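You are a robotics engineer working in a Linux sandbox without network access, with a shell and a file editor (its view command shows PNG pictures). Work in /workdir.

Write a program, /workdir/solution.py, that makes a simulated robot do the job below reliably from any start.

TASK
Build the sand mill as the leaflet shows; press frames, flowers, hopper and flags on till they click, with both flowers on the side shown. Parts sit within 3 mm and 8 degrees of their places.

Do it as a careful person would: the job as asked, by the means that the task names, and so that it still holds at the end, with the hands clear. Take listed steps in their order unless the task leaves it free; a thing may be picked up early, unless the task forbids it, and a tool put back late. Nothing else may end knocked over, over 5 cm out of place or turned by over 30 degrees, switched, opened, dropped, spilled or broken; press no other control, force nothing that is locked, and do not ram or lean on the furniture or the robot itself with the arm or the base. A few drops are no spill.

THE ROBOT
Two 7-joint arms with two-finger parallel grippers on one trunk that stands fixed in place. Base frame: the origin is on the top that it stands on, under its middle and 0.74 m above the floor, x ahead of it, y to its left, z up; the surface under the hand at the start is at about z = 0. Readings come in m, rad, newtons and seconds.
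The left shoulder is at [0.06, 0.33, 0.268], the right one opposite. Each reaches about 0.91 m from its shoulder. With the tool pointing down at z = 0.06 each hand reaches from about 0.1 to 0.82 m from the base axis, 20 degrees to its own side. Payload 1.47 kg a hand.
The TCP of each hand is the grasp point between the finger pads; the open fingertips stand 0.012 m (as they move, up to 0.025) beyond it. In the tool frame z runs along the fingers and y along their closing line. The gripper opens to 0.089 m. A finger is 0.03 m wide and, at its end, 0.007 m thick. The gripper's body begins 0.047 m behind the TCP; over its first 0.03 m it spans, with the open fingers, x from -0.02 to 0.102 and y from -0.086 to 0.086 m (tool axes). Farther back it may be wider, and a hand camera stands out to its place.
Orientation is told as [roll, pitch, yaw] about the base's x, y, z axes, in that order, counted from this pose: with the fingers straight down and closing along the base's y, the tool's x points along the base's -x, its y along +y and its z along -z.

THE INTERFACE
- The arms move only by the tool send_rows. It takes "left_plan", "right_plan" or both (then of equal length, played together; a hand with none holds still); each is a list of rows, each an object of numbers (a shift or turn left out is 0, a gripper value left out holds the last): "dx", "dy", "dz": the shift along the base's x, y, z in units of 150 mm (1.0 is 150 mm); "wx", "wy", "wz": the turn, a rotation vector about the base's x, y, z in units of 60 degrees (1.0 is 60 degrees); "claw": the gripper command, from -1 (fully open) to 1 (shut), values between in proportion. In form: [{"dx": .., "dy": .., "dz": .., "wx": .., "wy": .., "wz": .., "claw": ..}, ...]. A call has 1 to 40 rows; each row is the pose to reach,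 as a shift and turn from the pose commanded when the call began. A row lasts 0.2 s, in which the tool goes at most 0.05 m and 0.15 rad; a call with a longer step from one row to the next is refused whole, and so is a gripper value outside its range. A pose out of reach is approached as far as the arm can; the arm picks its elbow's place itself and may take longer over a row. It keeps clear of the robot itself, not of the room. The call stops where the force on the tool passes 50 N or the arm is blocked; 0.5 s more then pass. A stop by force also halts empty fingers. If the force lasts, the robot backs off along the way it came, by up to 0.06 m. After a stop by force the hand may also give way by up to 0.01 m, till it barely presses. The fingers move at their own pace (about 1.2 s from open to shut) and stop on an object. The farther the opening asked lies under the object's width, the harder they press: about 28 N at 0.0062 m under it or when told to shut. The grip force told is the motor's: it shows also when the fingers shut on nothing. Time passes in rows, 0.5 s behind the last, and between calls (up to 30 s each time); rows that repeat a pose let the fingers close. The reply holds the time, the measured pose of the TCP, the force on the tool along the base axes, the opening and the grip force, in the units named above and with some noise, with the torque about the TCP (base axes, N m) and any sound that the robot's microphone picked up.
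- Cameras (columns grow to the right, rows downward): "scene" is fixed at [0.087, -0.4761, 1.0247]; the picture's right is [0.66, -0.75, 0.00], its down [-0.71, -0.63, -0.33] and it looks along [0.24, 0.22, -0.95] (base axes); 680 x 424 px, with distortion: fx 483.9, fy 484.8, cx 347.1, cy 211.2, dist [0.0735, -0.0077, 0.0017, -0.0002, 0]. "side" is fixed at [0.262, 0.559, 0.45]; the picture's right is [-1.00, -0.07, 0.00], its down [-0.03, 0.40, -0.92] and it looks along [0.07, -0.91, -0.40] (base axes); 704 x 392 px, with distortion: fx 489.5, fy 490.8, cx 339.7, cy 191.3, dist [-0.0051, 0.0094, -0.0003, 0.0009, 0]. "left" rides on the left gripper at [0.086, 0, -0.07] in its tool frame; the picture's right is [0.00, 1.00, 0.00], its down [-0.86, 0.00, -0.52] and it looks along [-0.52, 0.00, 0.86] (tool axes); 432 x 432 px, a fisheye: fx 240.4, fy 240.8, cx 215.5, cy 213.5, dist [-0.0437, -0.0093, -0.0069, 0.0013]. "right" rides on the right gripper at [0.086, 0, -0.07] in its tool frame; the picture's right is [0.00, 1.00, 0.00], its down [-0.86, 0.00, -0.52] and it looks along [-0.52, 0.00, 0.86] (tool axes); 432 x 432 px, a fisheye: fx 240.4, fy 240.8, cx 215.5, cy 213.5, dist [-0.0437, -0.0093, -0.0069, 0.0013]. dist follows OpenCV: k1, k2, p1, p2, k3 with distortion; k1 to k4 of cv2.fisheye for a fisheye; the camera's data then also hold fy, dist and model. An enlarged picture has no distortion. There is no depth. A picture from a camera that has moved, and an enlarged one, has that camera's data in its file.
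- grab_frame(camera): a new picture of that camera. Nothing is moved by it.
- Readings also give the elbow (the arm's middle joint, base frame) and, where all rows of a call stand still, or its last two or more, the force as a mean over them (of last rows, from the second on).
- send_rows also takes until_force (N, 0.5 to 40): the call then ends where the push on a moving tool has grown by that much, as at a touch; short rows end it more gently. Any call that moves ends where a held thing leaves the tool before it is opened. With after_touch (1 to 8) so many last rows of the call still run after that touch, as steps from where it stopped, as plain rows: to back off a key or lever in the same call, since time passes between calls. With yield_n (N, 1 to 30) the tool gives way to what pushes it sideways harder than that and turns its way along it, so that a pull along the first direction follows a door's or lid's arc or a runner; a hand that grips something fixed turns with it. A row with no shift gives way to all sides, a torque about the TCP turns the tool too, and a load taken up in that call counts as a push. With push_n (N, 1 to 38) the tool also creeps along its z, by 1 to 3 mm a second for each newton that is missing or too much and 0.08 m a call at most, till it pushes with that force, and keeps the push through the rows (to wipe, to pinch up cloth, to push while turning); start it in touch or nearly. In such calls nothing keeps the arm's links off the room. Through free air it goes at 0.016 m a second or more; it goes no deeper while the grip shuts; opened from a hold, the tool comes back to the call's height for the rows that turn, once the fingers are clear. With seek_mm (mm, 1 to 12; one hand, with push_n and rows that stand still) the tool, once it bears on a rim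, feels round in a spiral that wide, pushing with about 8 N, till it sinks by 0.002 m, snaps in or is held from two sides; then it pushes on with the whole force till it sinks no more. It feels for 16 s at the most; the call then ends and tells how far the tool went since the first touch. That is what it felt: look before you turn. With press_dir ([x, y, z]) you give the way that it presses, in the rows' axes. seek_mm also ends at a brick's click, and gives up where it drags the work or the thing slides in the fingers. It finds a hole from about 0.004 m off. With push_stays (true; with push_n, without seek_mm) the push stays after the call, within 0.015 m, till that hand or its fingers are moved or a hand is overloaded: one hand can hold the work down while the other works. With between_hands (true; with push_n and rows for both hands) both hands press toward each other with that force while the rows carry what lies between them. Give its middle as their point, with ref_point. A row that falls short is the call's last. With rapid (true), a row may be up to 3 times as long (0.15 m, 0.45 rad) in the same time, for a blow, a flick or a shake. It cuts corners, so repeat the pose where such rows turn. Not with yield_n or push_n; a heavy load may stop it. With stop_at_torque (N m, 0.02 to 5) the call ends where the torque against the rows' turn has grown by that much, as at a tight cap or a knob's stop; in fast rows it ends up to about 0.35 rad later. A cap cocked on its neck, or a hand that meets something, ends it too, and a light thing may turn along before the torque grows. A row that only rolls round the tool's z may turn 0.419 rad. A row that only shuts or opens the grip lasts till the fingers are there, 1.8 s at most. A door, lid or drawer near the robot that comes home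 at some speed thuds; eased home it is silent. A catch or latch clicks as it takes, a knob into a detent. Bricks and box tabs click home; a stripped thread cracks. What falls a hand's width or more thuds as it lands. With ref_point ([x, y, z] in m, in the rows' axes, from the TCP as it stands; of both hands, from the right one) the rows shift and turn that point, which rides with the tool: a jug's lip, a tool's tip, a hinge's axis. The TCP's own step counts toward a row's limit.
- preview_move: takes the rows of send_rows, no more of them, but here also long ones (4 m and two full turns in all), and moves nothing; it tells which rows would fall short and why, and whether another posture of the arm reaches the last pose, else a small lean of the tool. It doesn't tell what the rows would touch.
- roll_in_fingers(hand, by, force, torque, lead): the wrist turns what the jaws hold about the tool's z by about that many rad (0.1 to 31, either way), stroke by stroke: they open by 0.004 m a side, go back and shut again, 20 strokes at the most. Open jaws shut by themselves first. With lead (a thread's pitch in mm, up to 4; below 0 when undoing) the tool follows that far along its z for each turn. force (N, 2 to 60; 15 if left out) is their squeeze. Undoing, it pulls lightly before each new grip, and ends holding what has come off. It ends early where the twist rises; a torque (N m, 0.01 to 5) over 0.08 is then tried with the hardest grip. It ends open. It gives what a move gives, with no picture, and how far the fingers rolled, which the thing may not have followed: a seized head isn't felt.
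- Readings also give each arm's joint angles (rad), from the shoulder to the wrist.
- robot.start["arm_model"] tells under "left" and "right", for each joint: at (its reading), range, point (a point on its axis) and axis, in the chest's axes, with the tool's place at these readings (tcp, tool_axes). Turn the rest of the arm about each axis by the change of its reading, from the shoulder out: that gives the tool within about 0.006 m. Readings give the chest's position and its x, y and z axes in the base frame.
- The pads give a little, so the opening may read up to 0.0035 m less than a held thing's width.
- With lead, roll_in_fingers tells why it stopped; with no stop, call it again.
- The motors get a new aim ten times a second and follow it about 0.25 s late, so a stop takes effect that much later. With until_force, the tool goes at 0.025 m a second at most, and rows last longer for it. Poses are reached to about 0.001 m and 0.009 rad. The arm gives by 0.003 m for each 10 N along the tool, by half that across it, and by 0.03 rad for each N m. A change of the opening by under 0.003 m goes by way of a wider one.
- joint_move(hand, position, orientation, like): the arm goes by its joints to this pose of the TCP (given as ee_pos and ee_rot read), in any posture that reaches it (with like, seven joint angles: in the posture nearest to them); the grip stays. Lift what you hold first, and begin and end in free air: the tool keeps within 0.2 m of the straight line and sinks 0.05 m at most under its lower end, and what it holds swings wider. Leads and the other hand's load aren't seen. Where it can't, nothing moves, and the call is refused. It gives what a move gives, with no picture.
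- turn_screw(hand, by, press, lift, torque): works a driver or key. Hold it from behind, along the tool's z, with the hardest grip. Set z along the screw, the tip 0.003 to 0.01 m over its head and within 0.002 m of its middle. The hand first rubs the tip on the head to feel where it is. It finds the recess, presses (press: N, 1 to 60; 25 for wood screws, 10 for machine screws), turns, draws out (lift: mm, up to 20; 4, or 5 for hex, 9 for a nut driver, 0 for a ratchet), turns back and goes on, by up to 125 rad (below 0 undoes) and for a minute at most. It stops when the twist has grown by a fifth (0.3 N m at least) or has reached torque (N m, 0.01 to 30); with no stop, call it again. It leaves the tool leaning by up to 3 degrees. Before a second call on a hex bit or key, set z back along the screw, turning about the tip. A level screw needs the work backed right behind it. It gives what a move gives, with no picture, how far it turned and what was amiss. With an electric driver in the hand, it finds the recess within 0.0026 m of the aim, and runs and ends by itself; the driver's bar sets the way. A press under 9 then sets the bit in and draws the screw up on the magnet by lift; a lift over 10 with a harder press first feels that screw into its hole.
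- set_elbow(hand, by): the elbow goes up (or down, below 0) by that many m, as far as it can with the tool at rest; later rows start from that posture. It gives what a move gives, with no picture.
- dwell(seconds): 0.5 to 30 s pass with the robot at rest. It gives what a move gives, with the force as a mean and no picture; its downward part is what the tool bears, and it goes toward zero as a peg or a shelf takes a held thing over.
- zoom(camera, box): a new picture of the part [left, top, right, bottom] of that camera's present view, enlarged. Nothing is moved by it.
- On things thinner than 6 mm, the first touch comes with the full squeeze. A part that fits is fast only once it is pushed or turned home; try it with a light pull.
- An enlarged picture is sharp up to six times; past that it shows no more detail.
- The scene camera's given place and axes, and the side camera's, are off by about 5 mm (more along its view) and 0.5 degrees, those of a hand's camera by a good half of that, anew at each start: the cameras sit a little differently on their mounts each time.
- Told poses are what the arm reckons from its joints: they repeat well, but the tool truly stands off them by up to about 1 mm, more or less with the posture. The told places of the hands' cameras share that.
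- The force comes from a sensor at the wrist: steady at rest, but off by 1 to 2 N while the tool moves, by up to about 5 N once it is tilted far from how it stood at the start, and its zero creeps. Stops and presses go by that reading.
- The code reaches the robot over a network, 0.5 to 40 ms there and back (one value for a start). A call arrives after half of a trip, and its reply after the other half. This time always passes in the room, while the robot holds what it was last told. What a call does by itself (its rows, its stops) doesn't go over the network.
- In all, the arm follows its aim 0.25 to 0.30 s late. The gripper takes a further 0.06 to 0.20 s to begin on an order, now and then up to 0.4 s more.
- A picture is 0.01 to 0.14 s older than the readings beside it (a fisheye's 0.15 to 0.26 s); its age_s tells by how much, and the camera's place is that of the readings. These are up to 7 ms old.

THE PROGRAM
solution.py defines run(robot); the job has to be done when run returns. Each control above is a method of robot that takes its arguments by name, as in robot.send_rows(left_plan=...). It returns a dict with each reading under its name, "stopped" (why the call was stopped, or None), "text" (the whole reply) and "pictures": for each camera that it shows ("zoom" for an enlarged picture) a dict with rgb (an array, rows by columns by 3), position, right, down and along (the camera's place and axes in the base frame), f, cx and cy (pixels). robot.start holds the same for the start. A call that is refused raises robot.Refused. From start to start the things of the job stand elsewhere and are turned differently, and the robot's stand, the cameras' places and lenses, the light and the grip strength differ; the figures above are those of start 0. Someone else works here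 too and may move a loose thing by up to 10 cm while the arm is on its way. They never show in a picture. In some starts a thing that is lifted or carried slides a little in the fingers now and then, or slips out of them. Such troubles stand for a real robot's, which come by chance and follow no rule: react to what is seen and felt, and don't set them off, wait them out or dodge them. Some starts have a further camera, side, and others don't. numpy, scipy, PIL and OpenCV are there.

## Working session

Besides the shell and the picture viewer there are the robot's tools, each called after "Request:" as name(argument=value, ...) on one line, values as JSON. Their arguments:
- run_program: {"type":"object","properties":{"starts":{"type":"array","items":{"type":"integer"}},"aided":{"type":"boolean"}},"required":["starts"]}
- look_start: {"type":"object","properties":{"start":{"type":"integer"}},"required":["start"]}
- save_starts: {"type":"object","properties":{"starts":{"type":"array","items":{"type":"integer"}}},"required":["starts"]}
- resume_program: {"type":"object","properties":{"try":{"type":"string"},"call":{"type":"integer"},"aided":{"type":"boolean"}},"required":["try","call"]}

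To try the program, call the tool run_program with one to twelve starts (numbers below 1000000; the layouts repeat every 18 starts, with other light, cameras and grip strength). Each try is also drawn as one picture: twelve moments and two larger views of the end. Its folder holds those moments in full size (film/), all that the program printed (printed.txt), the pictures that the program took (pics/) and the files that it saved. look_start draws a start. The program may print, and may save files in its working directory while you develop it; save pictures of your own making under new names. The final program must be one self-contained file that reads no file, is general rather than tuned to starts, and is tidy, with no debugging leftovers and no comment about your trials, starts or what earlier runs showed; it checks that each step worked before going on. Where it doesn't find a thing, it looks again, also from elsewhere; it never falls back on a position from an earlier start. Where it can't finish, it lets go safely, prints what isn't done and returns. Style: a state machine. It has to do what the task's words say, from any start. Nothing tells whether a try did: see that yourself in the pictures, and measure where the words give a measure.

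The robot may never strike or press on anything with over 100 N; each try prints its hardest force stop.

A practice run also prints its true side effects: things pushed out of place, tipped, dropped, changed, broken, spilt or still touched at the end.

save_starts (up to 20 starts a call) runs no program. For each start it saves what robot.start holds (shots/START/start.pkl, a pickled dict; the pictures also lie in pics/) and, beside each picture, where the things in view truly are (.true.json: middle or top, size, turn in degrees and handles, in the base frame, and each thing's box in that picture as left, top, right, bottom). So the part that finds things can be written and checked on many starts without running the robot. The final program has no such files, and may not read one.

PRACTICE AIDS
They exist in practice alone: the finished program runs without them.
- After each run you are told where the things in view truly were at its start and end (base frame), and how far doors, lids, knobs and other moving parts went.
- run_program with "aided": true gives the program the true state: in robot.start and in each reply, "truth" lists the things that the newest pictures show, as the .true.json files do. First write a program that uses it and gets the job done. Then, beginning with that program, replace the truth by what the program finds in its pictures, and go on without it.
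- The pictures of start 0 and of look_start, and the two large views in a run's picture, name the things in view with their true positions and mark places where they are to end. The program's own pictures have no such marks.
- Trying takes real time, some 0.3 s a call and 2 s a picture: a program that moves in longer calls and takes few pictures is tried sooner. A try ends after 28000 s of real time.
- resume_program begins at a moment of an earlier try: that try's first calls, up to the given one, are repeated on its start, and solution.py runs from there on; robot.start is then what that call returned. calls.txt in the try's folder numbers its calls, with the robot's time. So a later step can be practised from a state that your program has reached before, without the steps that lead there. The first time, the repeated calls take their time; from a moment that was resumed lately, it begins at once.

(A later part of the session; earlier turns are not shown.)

```bash
cd /workdir && cat src/a_geom.py src/c_parts.py src/d_view.py x/why.py x/lib.py
```

```text
import contextlib
import copy
import itertools
import math
import re
from dataclasses import dataclass, replace
from enum import Enum, auto

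import cv2
import numpy as np
from scipy import ndimage
from scipy.sparse.csgraph import dijkstra
from scipy.spatial import ConvexHull, Delaunay, cKDTree
from scipy.spatial.transform import Rotation

# ---------------------------------------------------------------------------
# Poses: 4 x 4 matrices, metres and radians
# ---------------------------------------------------------------------------

MM = 0.001
DEG = math.pi / 180
EX, EY, EZ = np.eye(3)
TOOL_DOWN = np.diag([-1.0, 1.0, -1.0, 1.0])
RANDOM = np.random.default_rng(0)


def norm(v):
    return float(np.linalg.norm(v))


def unit(v):
    v = np.asarray(v, float)
    return v / (np.linalg.norm(v, axis=-1, keepdims=True) + 1e-15)


def pose(place=(0, 0, 0), axes=None):
    T = np.eye(4)
    T[:3, 3] = place
    if axes is not None:
        T[:3, :3] = axes
    return T


def shift(x=0.0, y=0.0, z=0.0):
    return pose((x, y, z))


def turn(vector, about=(0, 0, 0)):
    """The turn by a rotation vector about a point."""
    R = cv2.Rodrigues(np.asarray(vector, float))[0]
    return pose(about - R @ about, R)


def inv(T):
    return pose(-T[:3, :3].T @ T[:3, 3], T[:3, :3].T)


def apply(T, points):
    return np.asarray(points) @ T[:3, :3].T + T[:3, 3]


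def rotvec(T):
    return Rotation.from_matrix(T[..., :3, :3]).as_rotvec()


def gap(A, B):
    """Shift and rotation vector that lead from pose A to pose B."""
    return B[:3, 3] - A[:3, 3], rotvec(B[:3, :3] @ A[:3, :3].T)


def moved(T, by=(0, 0, 0), vector=(0, 0, 0)):
    """T shifted, and turned about its own origin, in the outer axes."""
    return pose(T[:3, 3] + by, turn(vector)[:3, :3] @ T[:3, :3])


def line(A, B, step, angle):
    """Even steps from pose A (left out) to pose B."""
    by, vector = gap(A, B)
    n = max(1, math.ceil(max(norm(by) / step, norm(vector) / angle)))
    return [moved(A, by * i / n, vector * i / n) for i in range(1, n + 1)]


def swing(a, b):
    """The shortest rotation vector that takes direction a to direction b."""
    axis = np.cross(a, b)
    if norm(axis) < 1e-9:
        axis = 1e-9 * unit(np.cross(a, EX if abs(a[0]) < 0.9 else EY))
    return unit(axis) * math.atan2(norm(axis), np.dot(a, b))


def lattice(*axes):
    return np.stack(np.meshgrid(*axes, indexing="ij"), -1)


def heading(v):
    return math.atan2(v[1], v[0])


def wrap(angle):
    return (angle + math.pi) % (2 * math.pi) - math.pi


# ---------------------------------------------------------------------------
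# The kit's parts, drawn in millimetres. Each part's origin is where it seats.
# ---------------------------------------------------------------------------

def in_metres(mesh):
    return Mesh(mesh.triangles * MM, mesh.edges * np.array([MM, MM, 1, 1])[:, None])


def base_mesh():
    wall = [(1.1, 0), (0, 10.5), (0.45, 11.55), (1.5, 12), (2.55, 11.55), (3, 10.5), (3.3, 5.5), (3.9, 4.4), (5, 4)]
    tray = loft([(oblong(80 - d, 57.5 - d, 12 - d), z) for d, z in wall])
    slot = prism(oblong(9, 30), 4, 16) + hole(oblong(4.45, 20.45), 16)
    socket = prism(circle(9), 4, 28) + hole(circle(4.3), 28)
    return tray + slot.copies((-30, 30)) + socket.copies((-62, 62), (40,))


def frame_mesh(tenon, notch, top):
    outline = mirrored([(tenon, -10), (tenon, 0), (27.8, 0), (23.8, notch), (27.8, top),
                        (12, top), (3.8, notch + 11.5), (3.8, notch)])
    peg = lathe((2.95, top), (2.95, top + 5.6), (1.8, top + 7.2), n=12)
    return slab(outline, 3.85) + peg.copies((-21, 21))


def wheel_mesh(r):
    discs = prism(circle(r, 32), -19, -17) + prism(circle(r, 32), 17, 19)
    paddles = prism(circle(r - 2, 8), -17, 17).edgeless()
    short_end = lathe((2, -36), (3, -34.5), (3, -25), (6.5, -25), (6.5, -19), n=16)
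    long_end = lathe((6.5, 19), (6.5, 25), (3, 25), (3, 45.5), (2, 47), n=16)
    return discs + paddles + short_end + long_end


def plate_mesh(collar, bore, opening, opening_x):
    mesh = prism(oblong(50, 29), 0, 12) + prism(circle(collar), 12, 16)
    for z, collar_z, facing in ((12, 16, 1), (0, 0, -1)):
        mesh += hole(circle(bore), collar_z, facing) + hole(opening, z, facing).copies((-opening_x, opening_x))
        mesh += hole(circle(3.65, 12), z, facing).copies((-30, 30), (-21, 21))
    return mesh


def flower_mesh():
    petal = np.linspace(-90 * DEG, 90 * DEG, 9)[:-1]
    outline = np.array([[12.75 * math.cos(b) + 7.3 * math.cos(a + b), 12.75 * math.sin(b) + 7.3 * math.sin(a + b)]
                        for b in np.arange(6) * 60 * DEG for a in petal])
    return prism(circle(7.4), 0, 9) + prism(outline, 9, 14) + prism(circle(9), 14, 15) + hole(circle(6), 15)


def hopper_mesh():
    return lathe((6.8, 0), (7.8, 1.5), (7.8, 9), (13.4, 9), (29.1, 31.2), (29.1, 47), (26.6, 47),
                 (26.6, 35.2), (20.5, 35.2), (4.5, 9), n=32)


def sieve_mesh():
    return prism(circle(25, 32), 0, 3.5) + lathe((6.5, 3.5), (6.5, 26), (5.1, 28), n=16)


POLE = lathe((2, -9), (3, -7.5), (3, 0), (5.6, 0), (5.6, 3), (3.4, 3), (3.4, 72), n=16)
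PENNANT = slab([(2, 48.5), (25, 58.5), (2, 68.5)], 1).at(turn(EZ * 90 * DEG))


def handle_mesh(length):
    """A tool's handle. Its foot is hidden whenever it stands."""
    return lathe((2.8, 0), (3.8, 1.5), (3.8, 18), n=16).edgeless() + lathe((3.8, 18), (3.8, length), n=16)


def spade_mesh():
    return handle_mesh(58.8) + slab(mirrored([(7.8, 58.8), (14.5, 64), (14.5, 87.5), (6, 98)]), 1.9)


def rake_mesh():
    head = prism(oblong(15.9, 1.9), 59.7, 70.2) + prism(oblong(1.8, 1.9), 70.2, 88).copies(np.linspace(-14, 14, 4))
    return handle_mesh(59.7) + head


def stand_mesh():
    """The holder of the tools, with its pegs for the flowers and the block beside it."""
    pegs = prism(circle(3, 8), 22, 30).copies((-120,), (-33, 33))
    return prism(oblong(95, 52) - (45, 0), 0, 22) + pegs + prism(oblong(28, 28) + (60, 139), 0, 14)


def overturned(z):
    """A half turn about the x direction at that height."""
    return turn(EX * math.pi, EZ * z * MM)


def spread(points, size):
    """Indices of the points thinned to one for each cube of that size."""
    return np.unique(np.round(points / size).astype(int), axis=0, return_index=True)[1]


class Kind:
    """One kind of part: its colour and shape, how many turns about z leave it alike (0: any)
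    and which of its directions may point down when it lies or stands still.
    Its double is a half turn after which it looks nearly the same."""

    def __init__(self, name, colour, mesh, folds, rests, count=1, double=None):
        self.name, self.colour, self.folds, self.count = name, colour, folds, count
        self.lookalikes = [np.eye(4)] + ([] if double is None else [double])
        self.mesh = in_metres(mesh)
        edges = self.mesh.edges
        pieces = np.maximum(1, np.round(np.linalg.norm(edges[:, 1] - edges[:, 0], axis=1) / (1.8 * MM))).astype(int)
        share = np.concatenate([(np.arange(n) + 0.5) / n for n in pieces])[:, None]
        edges = np.repeat(edges, pieces, 0)
        self.edge_points = edges[:, 0] * (1 - share) + edges[:, 1] * share
        self.edge_ways = np.concatenate([unit(edges[:, 1:2] - edges[:, :1]), edges[:, 2:]], 1)
        skin = []
        for corners in self.mesh.triangles:
            n = math.ceil(np.linalg.norm(corners - np.roll(corners, 1, 0), axis=1).max() / (2 * MM))
            i, j = np.triu_indices(n + 1)
            skin.append(np.c_[i, j - i, n - j] / n @ corners)
        skin = np.concatenate([self.mesh.triangles.reshape(-1, 3)] + skin)
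        self.skin = skin[spread(skin, 3 * MM)]
        self.middle = (skin.min(0) + skin.max(0)) / 2
        self.radius = float(np.linalg.norm(skin - self.middle, axis=1).max())
        hull = ConvexHull(self.mesh.triangles.reshape(-1, 3))
        self.corners = hull.points[hull.vertices]
        self.twins = np.array([turn(EZ * a) for a in np.linspace(0, 2 * math.pi, folds or 24, endpoint=False)])
        self.rests = [turn(swing(unit(down), -EZ)) for down in rests]

    def nearest_twin(self, T, like):
        """Of the poses that look the same as T, the one turned most like another."""
        between = T[:3, :3].T @ like[:3, :3]
        angle = math.atan2(between[1, 0] - between[0, 1], between[0, 0] + between[1, 1])
        if self.folds:
            angle = round(angle * self.folds / (2 * math.pi)) * 2 * math.pi / self.folds
        return T @ turn(EZ * angle)

    def miss(self, T, goal):
        """By how far and by what angle a pose is off the goal."""
        by, vector = gap(T, self.nearest_twin(goal, T))
        return norm(by), norm(vector)


BASE = Kind("base", "green", base_mesh(), 1, [-EZ], double=turn(EZ * math.pi))
TALL_FRAME = Kind("blue frame", "blue", frame_mesh(19.8, 36.6, 79.8), 2, [EY, -EZ], count=2)
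SHORT_FRAME = Kind("teal frame", "teal", frame_mesh(10.8, 27.8, 61.8), 2, [EY, -EZ], count=2)
BIG_WHEEL = Kind("yellow wheel", "yellow", wheel_mesh(32), 0, [EY, (0, 1, -1.8), (0, 1, 1.1)], double=overturned(0))
SMALL_WHEEL = Kind("orange wheel", "orange", wheel_mesh(24), 0, [EY, (0, 1, -1.3), (0, 1, 0.8)], double=overturned(0))
FLOOR = Kind("floor", "white", plate_mesh(16, 13, oblong(4.5, 11.5), 30), 2, [-EZ, EZ, EY], double=overturned(6))
ROOF = Kind("roof", "purple", plate_mesh(12, 8.6, circle(3.5, 12), 42), 2, [-EZ, EZ, EY], double=overturned(6))
FLOWER = Kind("flower", "pink", flower_mesh(), 6, [-EZ, EZ, (0, 1, -1.3)], count=2, double=overturned(11.5))
HOPPER = Kind("hopper", "red", hopper_mesh(), 0, [-EZ, EZ, (0, 1, -0.72)])
SIEVE = Kind("sieve", "white", sieve_mesh(), 0, [-EZ, (0, 1, 0.82)])
FLAG = Kind("flag", "yellow", POLE + PENNANT, 1, [(1, 0.12, 0.03), (-1, 0.12, 0.03), (0.6, -1, 0.03), (-0.6, -1, 0.03)],
            count=2)
SPADE = Kind("spade", "red", spade_mesh(), 2, [EY, -EZ])
RAKE = Kind("rake", "blue", rake_mesh(), 2, [EY, -EZ])
RACK = Kind("rack", "wood", prism(oblong(36, 98), 0, 16), 2, [-EZ])
STAND = Kind("stand", "wood", stand_mesh(), 1, [-EZ])
LEAFLET = Kind("leaflet", "white", prism(oblong(1, 210), 9, 307).at(turn(EY * 30 * DEG)), 1, [-EZ])
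KIT = [BASE, ROOF, FLOOR, BIG_WHEEL, SMALL_WHEEL, HOPPER, TALL_FRAME, SHORT_FRAME, SIEVE, FLOWER, SPADE, RAKE, FLAG]
# Parts that stand upright in or on a holder, and how high their origin is there.
HELD_AT = {TALL_FRAME: 16 * MM, SHORT_FRAME: 16 * MM, SPADE: 4 * MM, RAKE: 4 * MM, FLOWER: 22 * MM}


@dataclass(eq=False)
class Part:
    kind: Kind
    pose: np.ndarray
    setbacks: tuple = ()   # the errands for it that went wrong
    asides: int = 0        # how often it has been set aside

    @property
    def piece(self):
        return self.kind, self.pose

    @property
    def skin(self):
        return apply(self.pose, self.kind.skin)

    @property
    def middle(self):
        return apply(self.pose, self.kind.middle)

    @property
    def in_holder(self):
        return self.pose[2, 2] > 0.85 and abs(self.pose[2, 3] - HELD_AT.get(self.kind, math.inf)) < 0.42 * self.kind.radius


# ---------------------------------------------------------------------------
# Pictures, and fitting the parts' edges to them
# ---------------------------------------------------------------------------

HUES = {  # from, to (degrees) and least saturation
    "wood": (18, 42, 0.26), "green": (100, 150, 0.25), "teal": (152, 200, 0.27), "blue": (204, 246, 0.27),
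    "purple": (252, 296, 0.22), "pink": (312, 347, 0.3), "red": (347, 374, 0.42),
    "orange": (14, 31, 0.66), "yellow": (39, 64, 0.6)}
SHADES = {"white": "other", "blue": "teal", "pink": "red"}   # what some colours turn into out of the light
COLOURS = ["other", "dark", "white"] + list(HUES)
WOOD = np.array([159.0, 125.0, 86.0])


class Camera:
    """What is learnt about a camera: how it sits off its told place, and its white balance."""

    sigma = (3, 3, 3, 0.35, 0.35, 0.35)

    def __init__(self):
        self.error = np.eye(4)
        self.gains = np.ones(3)

    def nudge(self, change):
        self.error = self.error @ change


class View:
    """A picture with its camera, and the grippers (triangles) and arms (balls) that may hide things in it."""

    def __init__(self, picture, camera, triangles=NOTHING.triangles, balls=np.zeros((0, 4))):
        self.camera, self.triangles, self.balls = camera, triangles, balls
        axes = np.c_[picture["right"], picture["down"], picture["along"]]
        self.told = pose(picture["position"], Rotation.from_matrix(axes).as_matrix())
        self.sigma = (0.3, 0.3, 0.3, 0.06, 0.06, 0.06)
        self.focal = np.array([picture["f"], picture.get("fy", picture["f"])])
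        self.centre = np.array([picture["cx"], picture["cy"]])
        self.model, self.dist = picture.get("model"), picture.get("dist")
        self.rgb = np.asarray(picture["rgb"])
        self.smooth = cv2.GaussianBlur(np.sqrt(self.rgb.astype(np.float32) * 255), (0, 0), 0.8)
        self.size = np.array(self.rgb.shape[1::-1])
        self.gains, self._labels = camera.gains, None

    def copy(self):
        view = copy.copy(self)
        view._labels = self.labels
        return view

    def nudge(self, change):
        self.told = self.told @ change

    @property
    def pose(self):
        return self.told @ self.camera.error

    @property
    def eye(self):
        return self.pose[:3, 3]

    @property
    def labels(self):
        """For each pixel, its index in COLOURS."""
        if self._labels is None:
            rgb = cv2.GaussianBlur(self.rgb.astype(np.float32), (0, 0), 0.7) * np.float32(self.gains / 255)
            h, s, v = cv2.split(cv2.cvtColor(rgb, cv2.COLOR_RGB2HSV))
            labels = np.zeros(h.shape, np.uint8)
            for name, (low, high, least) in HUES.items():
                labels[((h - low) % 360 < high - low) & (s > least)] = COLOURS.index(name)
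            beige = (h > 15) & (h < 60) & (s * (1 - h / 60) < 0.13) & (s < 0.4)
            labels[beige] = COLOURS.index("other")
            labels[(s < 0.2 + 0.06 * beige) & (v > 0.55)] = COLOURS.index("white")
            labels[(h > 43) & (h < 64) & (s > 0.4)] = COLOURS.index("yellow")
            labels[(v < 0.07) | ((v < 0.3) & (s * v < 0.07))] = COLOURS.index("dark")
            self._labels = labels
        return self._labels

    def balance(self):
        """Set the camera's white balance by the table's wood."""
        pixels = self.project(lattice(np.arange(0, 0.42, 0.008), np.arange(-0.46, 0.7, 0.008), [0]))
        u, v = pixels[self.inside(pixels)].astype(int).T
        rgb = cv2.GaussianBlur(self.rgb, (0, 0), 1)[v, u] + 1.0
        tints = rgb / rgb.sum(1, keepdims=True)
        wood = rgb[np.linalg.norm(tints - (0.445, 0.335, 0.22), axis=1) < 0.085]
        if len(wood) > 200:
            self.gains, self._labels = WOOD / np.median(wood, 0), None
            self.camera.gains = self.gains

    def mask(self, colour):
        return self.labels == COLOURS.index(colour)

    def project(self, points, rim=1.04):
        x, y, z = np.moveaxis(apply(inv(self.pose), points), -1, 0)
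        if self.model == "fisheye":
            r = np.hypot(x, y) + 1e-12
            angle = np.minimum(np.arctan2(r, z), 1.4)
            scale = angle * np.polyval([*self.dist[::-1], 1], angle ** 2) / r
            scale = np.where(angle < rim, scale, 100 / r)
            x, y = x * scale, y * scale
        else:
            x, y = x / np.maximum(z, 1e-3), y / np.maximum(z, 1e-3)
            if self.dist is not None:
                k1, k2, p1, p2, k3 = self.dist
                r2 = np.minimum(x * x + y * y, 1.5)
                scale = np.polyval([k3, k2, k1, 1], r2) + 2 * (p1 * y + p2 * x)
                x, y = x * scale + p2 * r2, y * scale + p1 * r2
        return np.stack([x, y], -1) * self.focal + self.centre

    def inside(self, pixels, border=0):
        return ((pixels >= border) & (pixels <= self.size - 1 - border)).all(-1)

    def read(self, image, points, outside=0):
        """The image's values where the points show."""
        pixels = self.project(points)
        u, v = np.moveaxis(np.clip(np.round(pixels), 0, self.size - 1).astype(int), -1, 0)
        return np.where(self.inside(pixels), image[v, u], outside)

    def shows(self, points, triangles=NOTHING.triangles):
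        """Which points lie in the picture, hidden neither by the robot nor by the triangles."""
        eye = self.eye
        rays, centres = points - eye, self.balls[:, :3] - eye
        share = np.clip(rays @ centres.T / (rays ** 2).sum(1)[:, None], 0, 1)
        clear = (np.linalg.norm(share[..., None] * rays[:, None] - centres, axis=2) > self.balls[:, 3]).all(1)
        clear &= self.inside(self.project(points), 4)
        clear[clear] = ~hidden(points[clear], eye, np.concatenate([triangles, self.triangles]))
        return clear

    def silhouette(self, triangles):
        a, b, c = np.moveaxis(triangles - self.eye, 1, 0)
        corners = self.project(triangles[(np.cross(b, a) * c).sum(1) > 0])
        image = np.zeros(self.rgb.shape[:2], np.uint8)
        for t in np.round(corners[(np.abs(corners) < 4000).all((1, 2))] * 16).astype(np.int32):
            cv2.fillConvexPoly(image, t, 1, shift=4)
        return image


class Matches:
    """The visible edge points of some parts in a view, and the picture's edges across each."""

    def __init__(self, view, body, cover, reach):
        eye = view.eye
        rows = []
        for kind, T in body.pieces:
            points, ways = apply(T, kind.edge_points), kind.edge_ways @ T[:3, :3].T
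            a, b = np.einsum("nkj,nj->kn", ways[:, 1:], unit(eye - points))
            outline = a * b < 0
            crease = ((ways[:, 1] * ways[:, 2]).sum(1) < 0.6) & (np.maximum(a, b) > 0.1)
            colour = np.full(len(points), COLOURS.index(kind.colour))
            rows.append(np.c_[points, ways[:, 0], ways[:, 1] + ways[:, 2], outline, colour][outline | crease])
        rows = np.concatenate(rows)
        rows = rows[view.shows(rows[:, :3], cover)]
        self.points = rows[:, :3]
        if len(rows):
            self._search(view, rows[:, 3:6], rows[:, 6:9], rows[:, 9:10] > 0, rows[:, 10:], reach)

    def _search(self, view, tangents, outwards, outline, colour, reach):
        pixels = view.project(self.points)
        slopes = np.stack([view.project(self.points + 1e-5 * a) - pixels for a in np.eye(3)], 2) / 1e-5
        along = unit(np.einsum("nij,nj->ni", slopes, tangents))
        across = along[:, ::-1] * [-1, 1]
        across[np.einsum("ni,nij,nj->n", across, slopes, outwards) < 0] *= -1
        self.slopes = np.einsum("ni,nij->nj", across, slopes)
        self.scale = np.linalg.norm(self.slopes, axis=1)
        span = int(np.clip(2.5 * reach * np.median(self.scale), 4, 40))
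        steps = np.arange(-span - 2, span + 3)
        grid = (pixels[:, None] + across[:, None] * steps[:, None]).astype(np.float32)
        profile = sum(cv2.remap(view.smooth, grid + np.float32(side * along[:, None]), None, cv2.INTER_CUBIC,
                                borderMode=cv2.BORDER_REPLICATE) for side in (-1.5, 0, 1.5)) / 3
        change = np.linalg.norm(profile[:, 2:] - profile[:, :-2], axis=2)
        before, here, after = change[:, :-2], change[:, 1:-1], change[:, 2:]
        peak = (here > before) & (here >= after) & (here > 5)
        labels = cv2.remap(view.labels, grid, None, cv2.INTER_NEAREST)
        own = (labels == colour) | (labels == COLOURS.index("red")) & (colour == COLOURS.index("pink"))
        own |= (profile[..., :2].min(2) > 240) & (colour == COLOURS.index("yellow"))
        inner, outer = own[:, :-4] | own[:, 1:-3], own[:, 4:]
        fitting = np.where(outline, inner * (1 - 0.55 * outer), 0.7 * (inner | outer))
        self.offsets = steps[2:-2] + peak * 0.5 * (before - after) / np.minimum(before - 2 * here + after, -1e-6)
        self.weights = peak * here / (here + 15) * np.maximum(fitting, 0.12)

    def pull(self, guess, reach):
        """Where the nearest edges lie (pixels across), how sure each is, and its weight in a fit."""
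        width = np.maximum(0.75, reach * self.scale)
        near = self.weights * np.exp(-0.5 * ((self.offsets - guess[:, None]) / width[:, None]) ** 2)
        total = near.sum(1) + 1e-9
        sure = total / (total + 0.08)
        return (near * self.offsets).sum(1) / total, sure, sure / width ** 2 / max(6, len(sure) / 40)

    def jacobian(self, frame):
        """Pixels across for each shift and turn of the points in that frame."""
        R = frame[:3, :3]
        return np.c_[self.slopes @ R, np.cross(self.points - frame[:3, 3], self.slopes) @ R]


class Body:
    """Pieces (kind, pose) that move as one in a fit.

    sigma tells how far they may be off (mm and degrees) along and about the axes of the frame.
    After a fit, score is the share of their visible edge that the pictures confirm.
    """

    def __init__(self, pieces, sigma, frame=None, only_in=None):
        self.pieces, self.sigma, self.only_in = list(pieces), sigma, only_in
        kind, T = self.pieces[0]
        self.frame = pose(apply(T, kind.middle)) if frame is None else frame
        self.score, self.points = 0.0, 0

    @property
    def pose(self):
        return self.pieces[0][1]

    def nudge(self, change):
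        motion = self.frame @ change @ inv(self.frame)
        self.pieces = [(kind, motion @ T) for kind, T in self.pieces]
        self.frame = self.frame @ change


def triangles_of(pieces):
    return np.concatenate([NOTHING.triangles] + [apply(T, kind.mesh.triangles) for kind, T in pieces])


def fit(bodies, views, others=(), reach=2.5 * MM, cameras=()):
    """Move the bodies (and the cameras' mounts, if given) till their edges lie on those of the views.

    The other pieces only hide things.
    """
    views = {view: view.copy() for view in views}
    pairs = [(body, views[view]) for body in bodies for view in views if body.only_in in (None, view)]
    unknowns = [*bodies, *views.values(), *cameras]
    column = {id(thing): slice(6 * i, 6 * i + 6) for i, thing in enumerate(unknowns)}
    sigma = np.maximum([thing.sigma for thing in unknowns], 1e-3) * np.repeat([MM, DEG], 3)
    stiffness, state = sigma.ravel() ** -2.0, np.zeros(sigma.size)
    for width in np.geomspace(reach, 0.25 * MM, 2 + int(math.log2(reach / (0.25 * MM)))):
        cover = triangles_of([piece for body in bodies for piece in body.pieces] + list(others))
        terms = []
        for body, view in pairs:
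            matches = Matches(view, body, cover, width)
            if len(matches.points):
                J = np.zeros((len(matches.points), sigma.size))
                J[:, column[id(body)]] = matches.jacobian(body.frame)
                for thing in (view, view.camera):
                    if id(thing) in column:
                        J[:, column[id(thing)]] = -matches.jacobian(view.pose)
                terms.append((body, matches, J))
        step = np.zeros(sigma.size)
        for _ in range(8):
            normal, target = np.diag(stiffness), -stiffness * state
            for _, matches, J in terms:
                offsets, _, weights = matches.pull(J @ step, width)
                normal += J.T @ (J * weights[:, None])
                target += J.T @ (weights * offsets)
            step = np.linalg.solve(normal, target)
        state += step
        for thing, change in zip(unknowns, step.reshape(-1, 6)):
            thing.nudge(pose(change[:3]) @ turn(change[3:]))
    for body in bodies:
        sure = np.concatenate([[]] + [m.pull(J @ step, width)[1] for b, m, J in terms if b is body])
        body.score, body.points = sure.sum() / (len(sure) + 4), len(sure)


def why(S,Q,w=False): return dict(zip("wall upwall ground things avoid self1 self2".split(),[(int(g*1000),) for g in S.gaps(Q,w).min(0)]))
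def explain(S,poses):
    Q=S.arm.postures(poses[0])
    if not Q: print('   no IK')
    for q in Q:
        p=S.arm.follow(q,[T for A,B in zip(poses,poses[1:]) for T in line(A,B,.03,.2)])
        print('   ',q,'nofollow'*(p is None),{k:v for k,v in why(S,q[None] if p is None else p,True).items() if v[0]<5})
import glob,pickle,json,sys,time
exec(''.join(open(f).read() for f in sorted(glob.glob('/workdir/src/*.py'))))
np.set_printoptions(suppress=True,precision=3,linewidth=170)
def start(i): return pickle.load(open(f'/workdir/shots/{i}/start.pkl','rb'))
def arms(i):
    s=start(i);c=pose(s["chest position"], np.array(s["chest axes"]).T);return {h:Arm(s['arm_model'][h],c) for h in('left','right')}
def P3(T): return '(%s | %s)'%(' '.join('%.1f'%v for v in T[:3,3]/MM),' '.join('%.1f'%v for v in Rotation.from_matrix(T[:3,:3]).as_euler('xyz',degrees=True)))
def D3(A,B):
    d=gap(A,B);return '[%s | %s]'%(' '.join('%.2f'%v for v in d[0]/MM),' '.join('%.2f'%v for v in d[1]/DEG))
import warnings;warnings.filterwarnings('ignore',message='Gimbal')
PAL=np.array([(128,128,128),(0,0,0),(255,255,255),(160,120,80),(0,200,0),(0,180,180),(0,0,255),(150,0,200),(255,120,200),(255,0,0),(255,128,0),(255,255,0)],np.uint8)
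def show(ims,cols,name='m0.png',size=(300,300)):
    ims=[cv2.resize(np.ascontiguousarray(i),size,interpolation=cv2.INTER_AREA) for i in ims];ims+=[0*ims[0]]*(-len(ims)%cols)
    cv2.imwrite(name,np.concatenate([np.concatenate(ims[k:k+cols],1) for k in range(0,len(ims),cols)])[...,::-1])
```

```bash
cd /workdir && grep -h '^!!' runs/04[0-6]*/out.txt runs/03[5-9]*/out.txt | grep -v "Not done" | sed 's/[0-9.]\+/N/g' | cut -c1-110 | sort | uniq -c | sort -rn | head -40; cat x/pl.py | head -50; cat x/hard.py | head -40
```

```text
     24 !! PLAN: no way was found to fetch the flower
     16 !! PLAN: no way was found to fetch the floor
      9 !! PICK_UP: the fingers did not close on the orange wheel
      8 !! SURVEY: the base was not found
      6 !! PRESS_HOME: N of the joints are still open
      6 !! PLAN: no way was found to fetch the flag
      6 !! PICK_UP: the fingers met something on their way to the roof
      5 !! PUT_DOWN: the flower is not where it was expected
      5 !! PLAN: no way was found to fetch the teal frame
      5 !! PLAN: no way was found to fetch the blue frame
      5 !! PICK_UP: the flower is not where it was expected
      5 !! PICK_UP: seen from close by, the flag needs another grasp
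      5 !! INSERT: the flower is not where it was expected
      5 !! INSERT: the flower caught on its way in
      4 !! PUT_DOWN: there is no place to put the flag down
      4 !! PICK_UP: the hopper is not where it was expected
      4 !! PICK_UP: seen from close by, the flower needs another grasp
      3 !! PLAN: no way was found to fetch the hopper
      3 !! PICK_UP: the left hand was stopped: out of reach
      3 !! PICK_UP: the fingers met something on their way to the yellow wheel
      3 !! PICK_UP: the fingers met something on their way to the flower
      3 !! PICK_UP: joint_move was refused: it found no way there; nothing moved
      3 !! INSERT: the left hand was stopped: out of reach
      3 !! INSERT: the floor is not where it was expected
      3 !! INSERT: no free way for the right arm
      3 !! HAND_OVER: the fingers met something on their way to the flag
      2 !! PUT_DOWN: the right arm was stopped: stopped (right hand): the held thing left the tool; the commanded pose
      2 !! PLAN: no way was found to fetch the orange wheel
      2 !! PICK_UP: the left hand was stopped: stopped in row N (left hand): the held thing left the tool; the command
      2 !! PICK_UP: the fingers did not close on the hopper
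      2 !! PICK_UP: seen from close by, the hopper needs another grasp
      2 !! PICK_UP: no room to work for the left hand
      2 !! INSERT: the yellow wheel is not where it was expected
      2 !! INSERT: the orange wheel is not where it was expected
      2 !! INSERT: the flower did not click
      2 !! INSERT: the flag is not where it was expected
      2 !! INSERT: the blue frame caught on its way in
      2 !! INSERT: joint_move was refused: it found no way there; nothing moved
      1 !! the flag sits N mm and N degrees off
      1 !! SURVEY: the right arm was stopped: stopped (right hand): the arm was blocked (forearm on something outside)
# offline planner walk-through from x/w*.pkl or a snapshot
exec(open('/workdir/x/lib.py').read())
K={k.name:k for k in KIT+[LEAFLET,RACK,STAND]}
def walk(J):
    W=J.world;t=time.time()
    if not W.mill:
        base=next(p for p in W.loose if p.kind is BASE);W.site=choose_site(W,J.hands,base);print('site',P3(W.site),'base',P3(base.pose),'%.0fs'%(time.time()-t),flush=True)
        if W.site is base.pose: W.loose.remove(base);W.seats[0].filled=True
    out=[]
    try:
      for n in range(40):
        if not W.open_seats: break
        t=time.time();e=next_errand(W,J.hands);out.append('%s:%s%s%s(%d°,%.1f,%.0fs)'%(e.part.kind.name.split()[0],e.hand.name[0],'>HO'*e.handed_over,'' if e.seat else '>ASIDE',lean(e.part.pose@e.grasp.tool)/DEG,e.cost,time.time()-t))
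        print(' ',out.pop(),end='',flush=True)
        if e.seat: W.loose.remove(e.part);e.seat.filled=True
        else: e.part.asides+=1;e.part.pose=Planner(W,J.hands,e.part).spot(e.hand,e.grasp)
    except Trouble as x: out.append('FAIL '+str(x))
    print(' ',*out,flush=True)
if __name__=='__main__':
  for a in sys.argv[1:]:
    if '_' in a:
        d=glob.glob(f'runs/{a}')[0];i=int(d.split('start')[1])%18;S=pickle.load(open(d+'/snap.pkl','rb'));s=[v for k,v in S.items() if k!='static' and v['state']=='PLAN'][0];S=S['static']
        parts=s['loose']+([('base',s['site'])] if s['filled'][0] else [])+S['fixtures'];C,low,high=S['clutter'].astype(float),S['low'],S['high']
    else:
        i=int(a);parts,C,low,high=pickle.load(open(f'x/w{i}.pkl','rb'))
        sp=[T for n,T in parts if n=='spade'][0][:3,3]*(1,1,0);parts=[p for p in parts if p[0] not in('rake','spade')]
        parts+=[('spade',pose(sp+(0,0,.004))@turn(EZ*90*DEG)),('rake',pose(sp+(0,-.066,.004))@turn(EZ*90*DEG)),('stand',pose(sp-(0,.033,0))),('rack',pose(np.mean([T[:3,3]*(1,1,0) for n,T in parts if 'frame' in n],0)))]
    class Rb: start=start(i)
    J=Job(Rb);W=J.world;W.low,W.high,W.clutter,W.ground=low,high,C,0
    W.loose=[Part(K[n],T) for n,T in parts if K[n] in KIT];W.fixtures=[Part(K[n],T) for n,T in parts if K[n] not in KIT]
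    for p in W.loose: p.pose=body_of(p).pose
    print(a,end=' ')
    try: walk(J)
    except Trouble as x: print(x)
exec(open('x/ld.py').read())
def nx(J):
    t=time.time()
    try: e=next_errand(J.world,J.hands);print(' =>',e.part.kind.name,e.hand.name,'HO'*e.handed_over,'' if e.seat else 'ASIDE',P3(e.part.pose@e.grasp.tool@TOOL_DOWN),'w',e.grasp.width,'cost %.1f'%e.cost,'%.0fs'%(time.time()-t))
    except Trouble as x: print(' =>',x,'%.0fs'%(time.time()-t))
for run,call,kind in(('043_start81',561,FLAG),('043_start86',179,FLOOR),('043_start86',179,HOPPER),('043_start74',434,FLAG)):
    J=load(run,call);W=J.world;print('=====',run,kind.name)
    for p in W.loose:
        if p.kind is FLOOR: p.pose=laid_down(FLOOR,p.pose@overturned(6))
        p.pose=body_of(p).pose
    while W.open_seats[0].kind is not kind:
        s=W.open_seats[0];s.filled=True;W.loose.remove([p for p in W.loose if p.kind is s.kind][0])
    if run[-2:]=='74': W.loose=[p for p in W.loose if p.middle[0]<.45]
    for p in W.loose:
        if p.kind is kind: bestpick(J,p,1)
    nx(J)
```

View /workdir/runs/044_start91/fit066.jpg

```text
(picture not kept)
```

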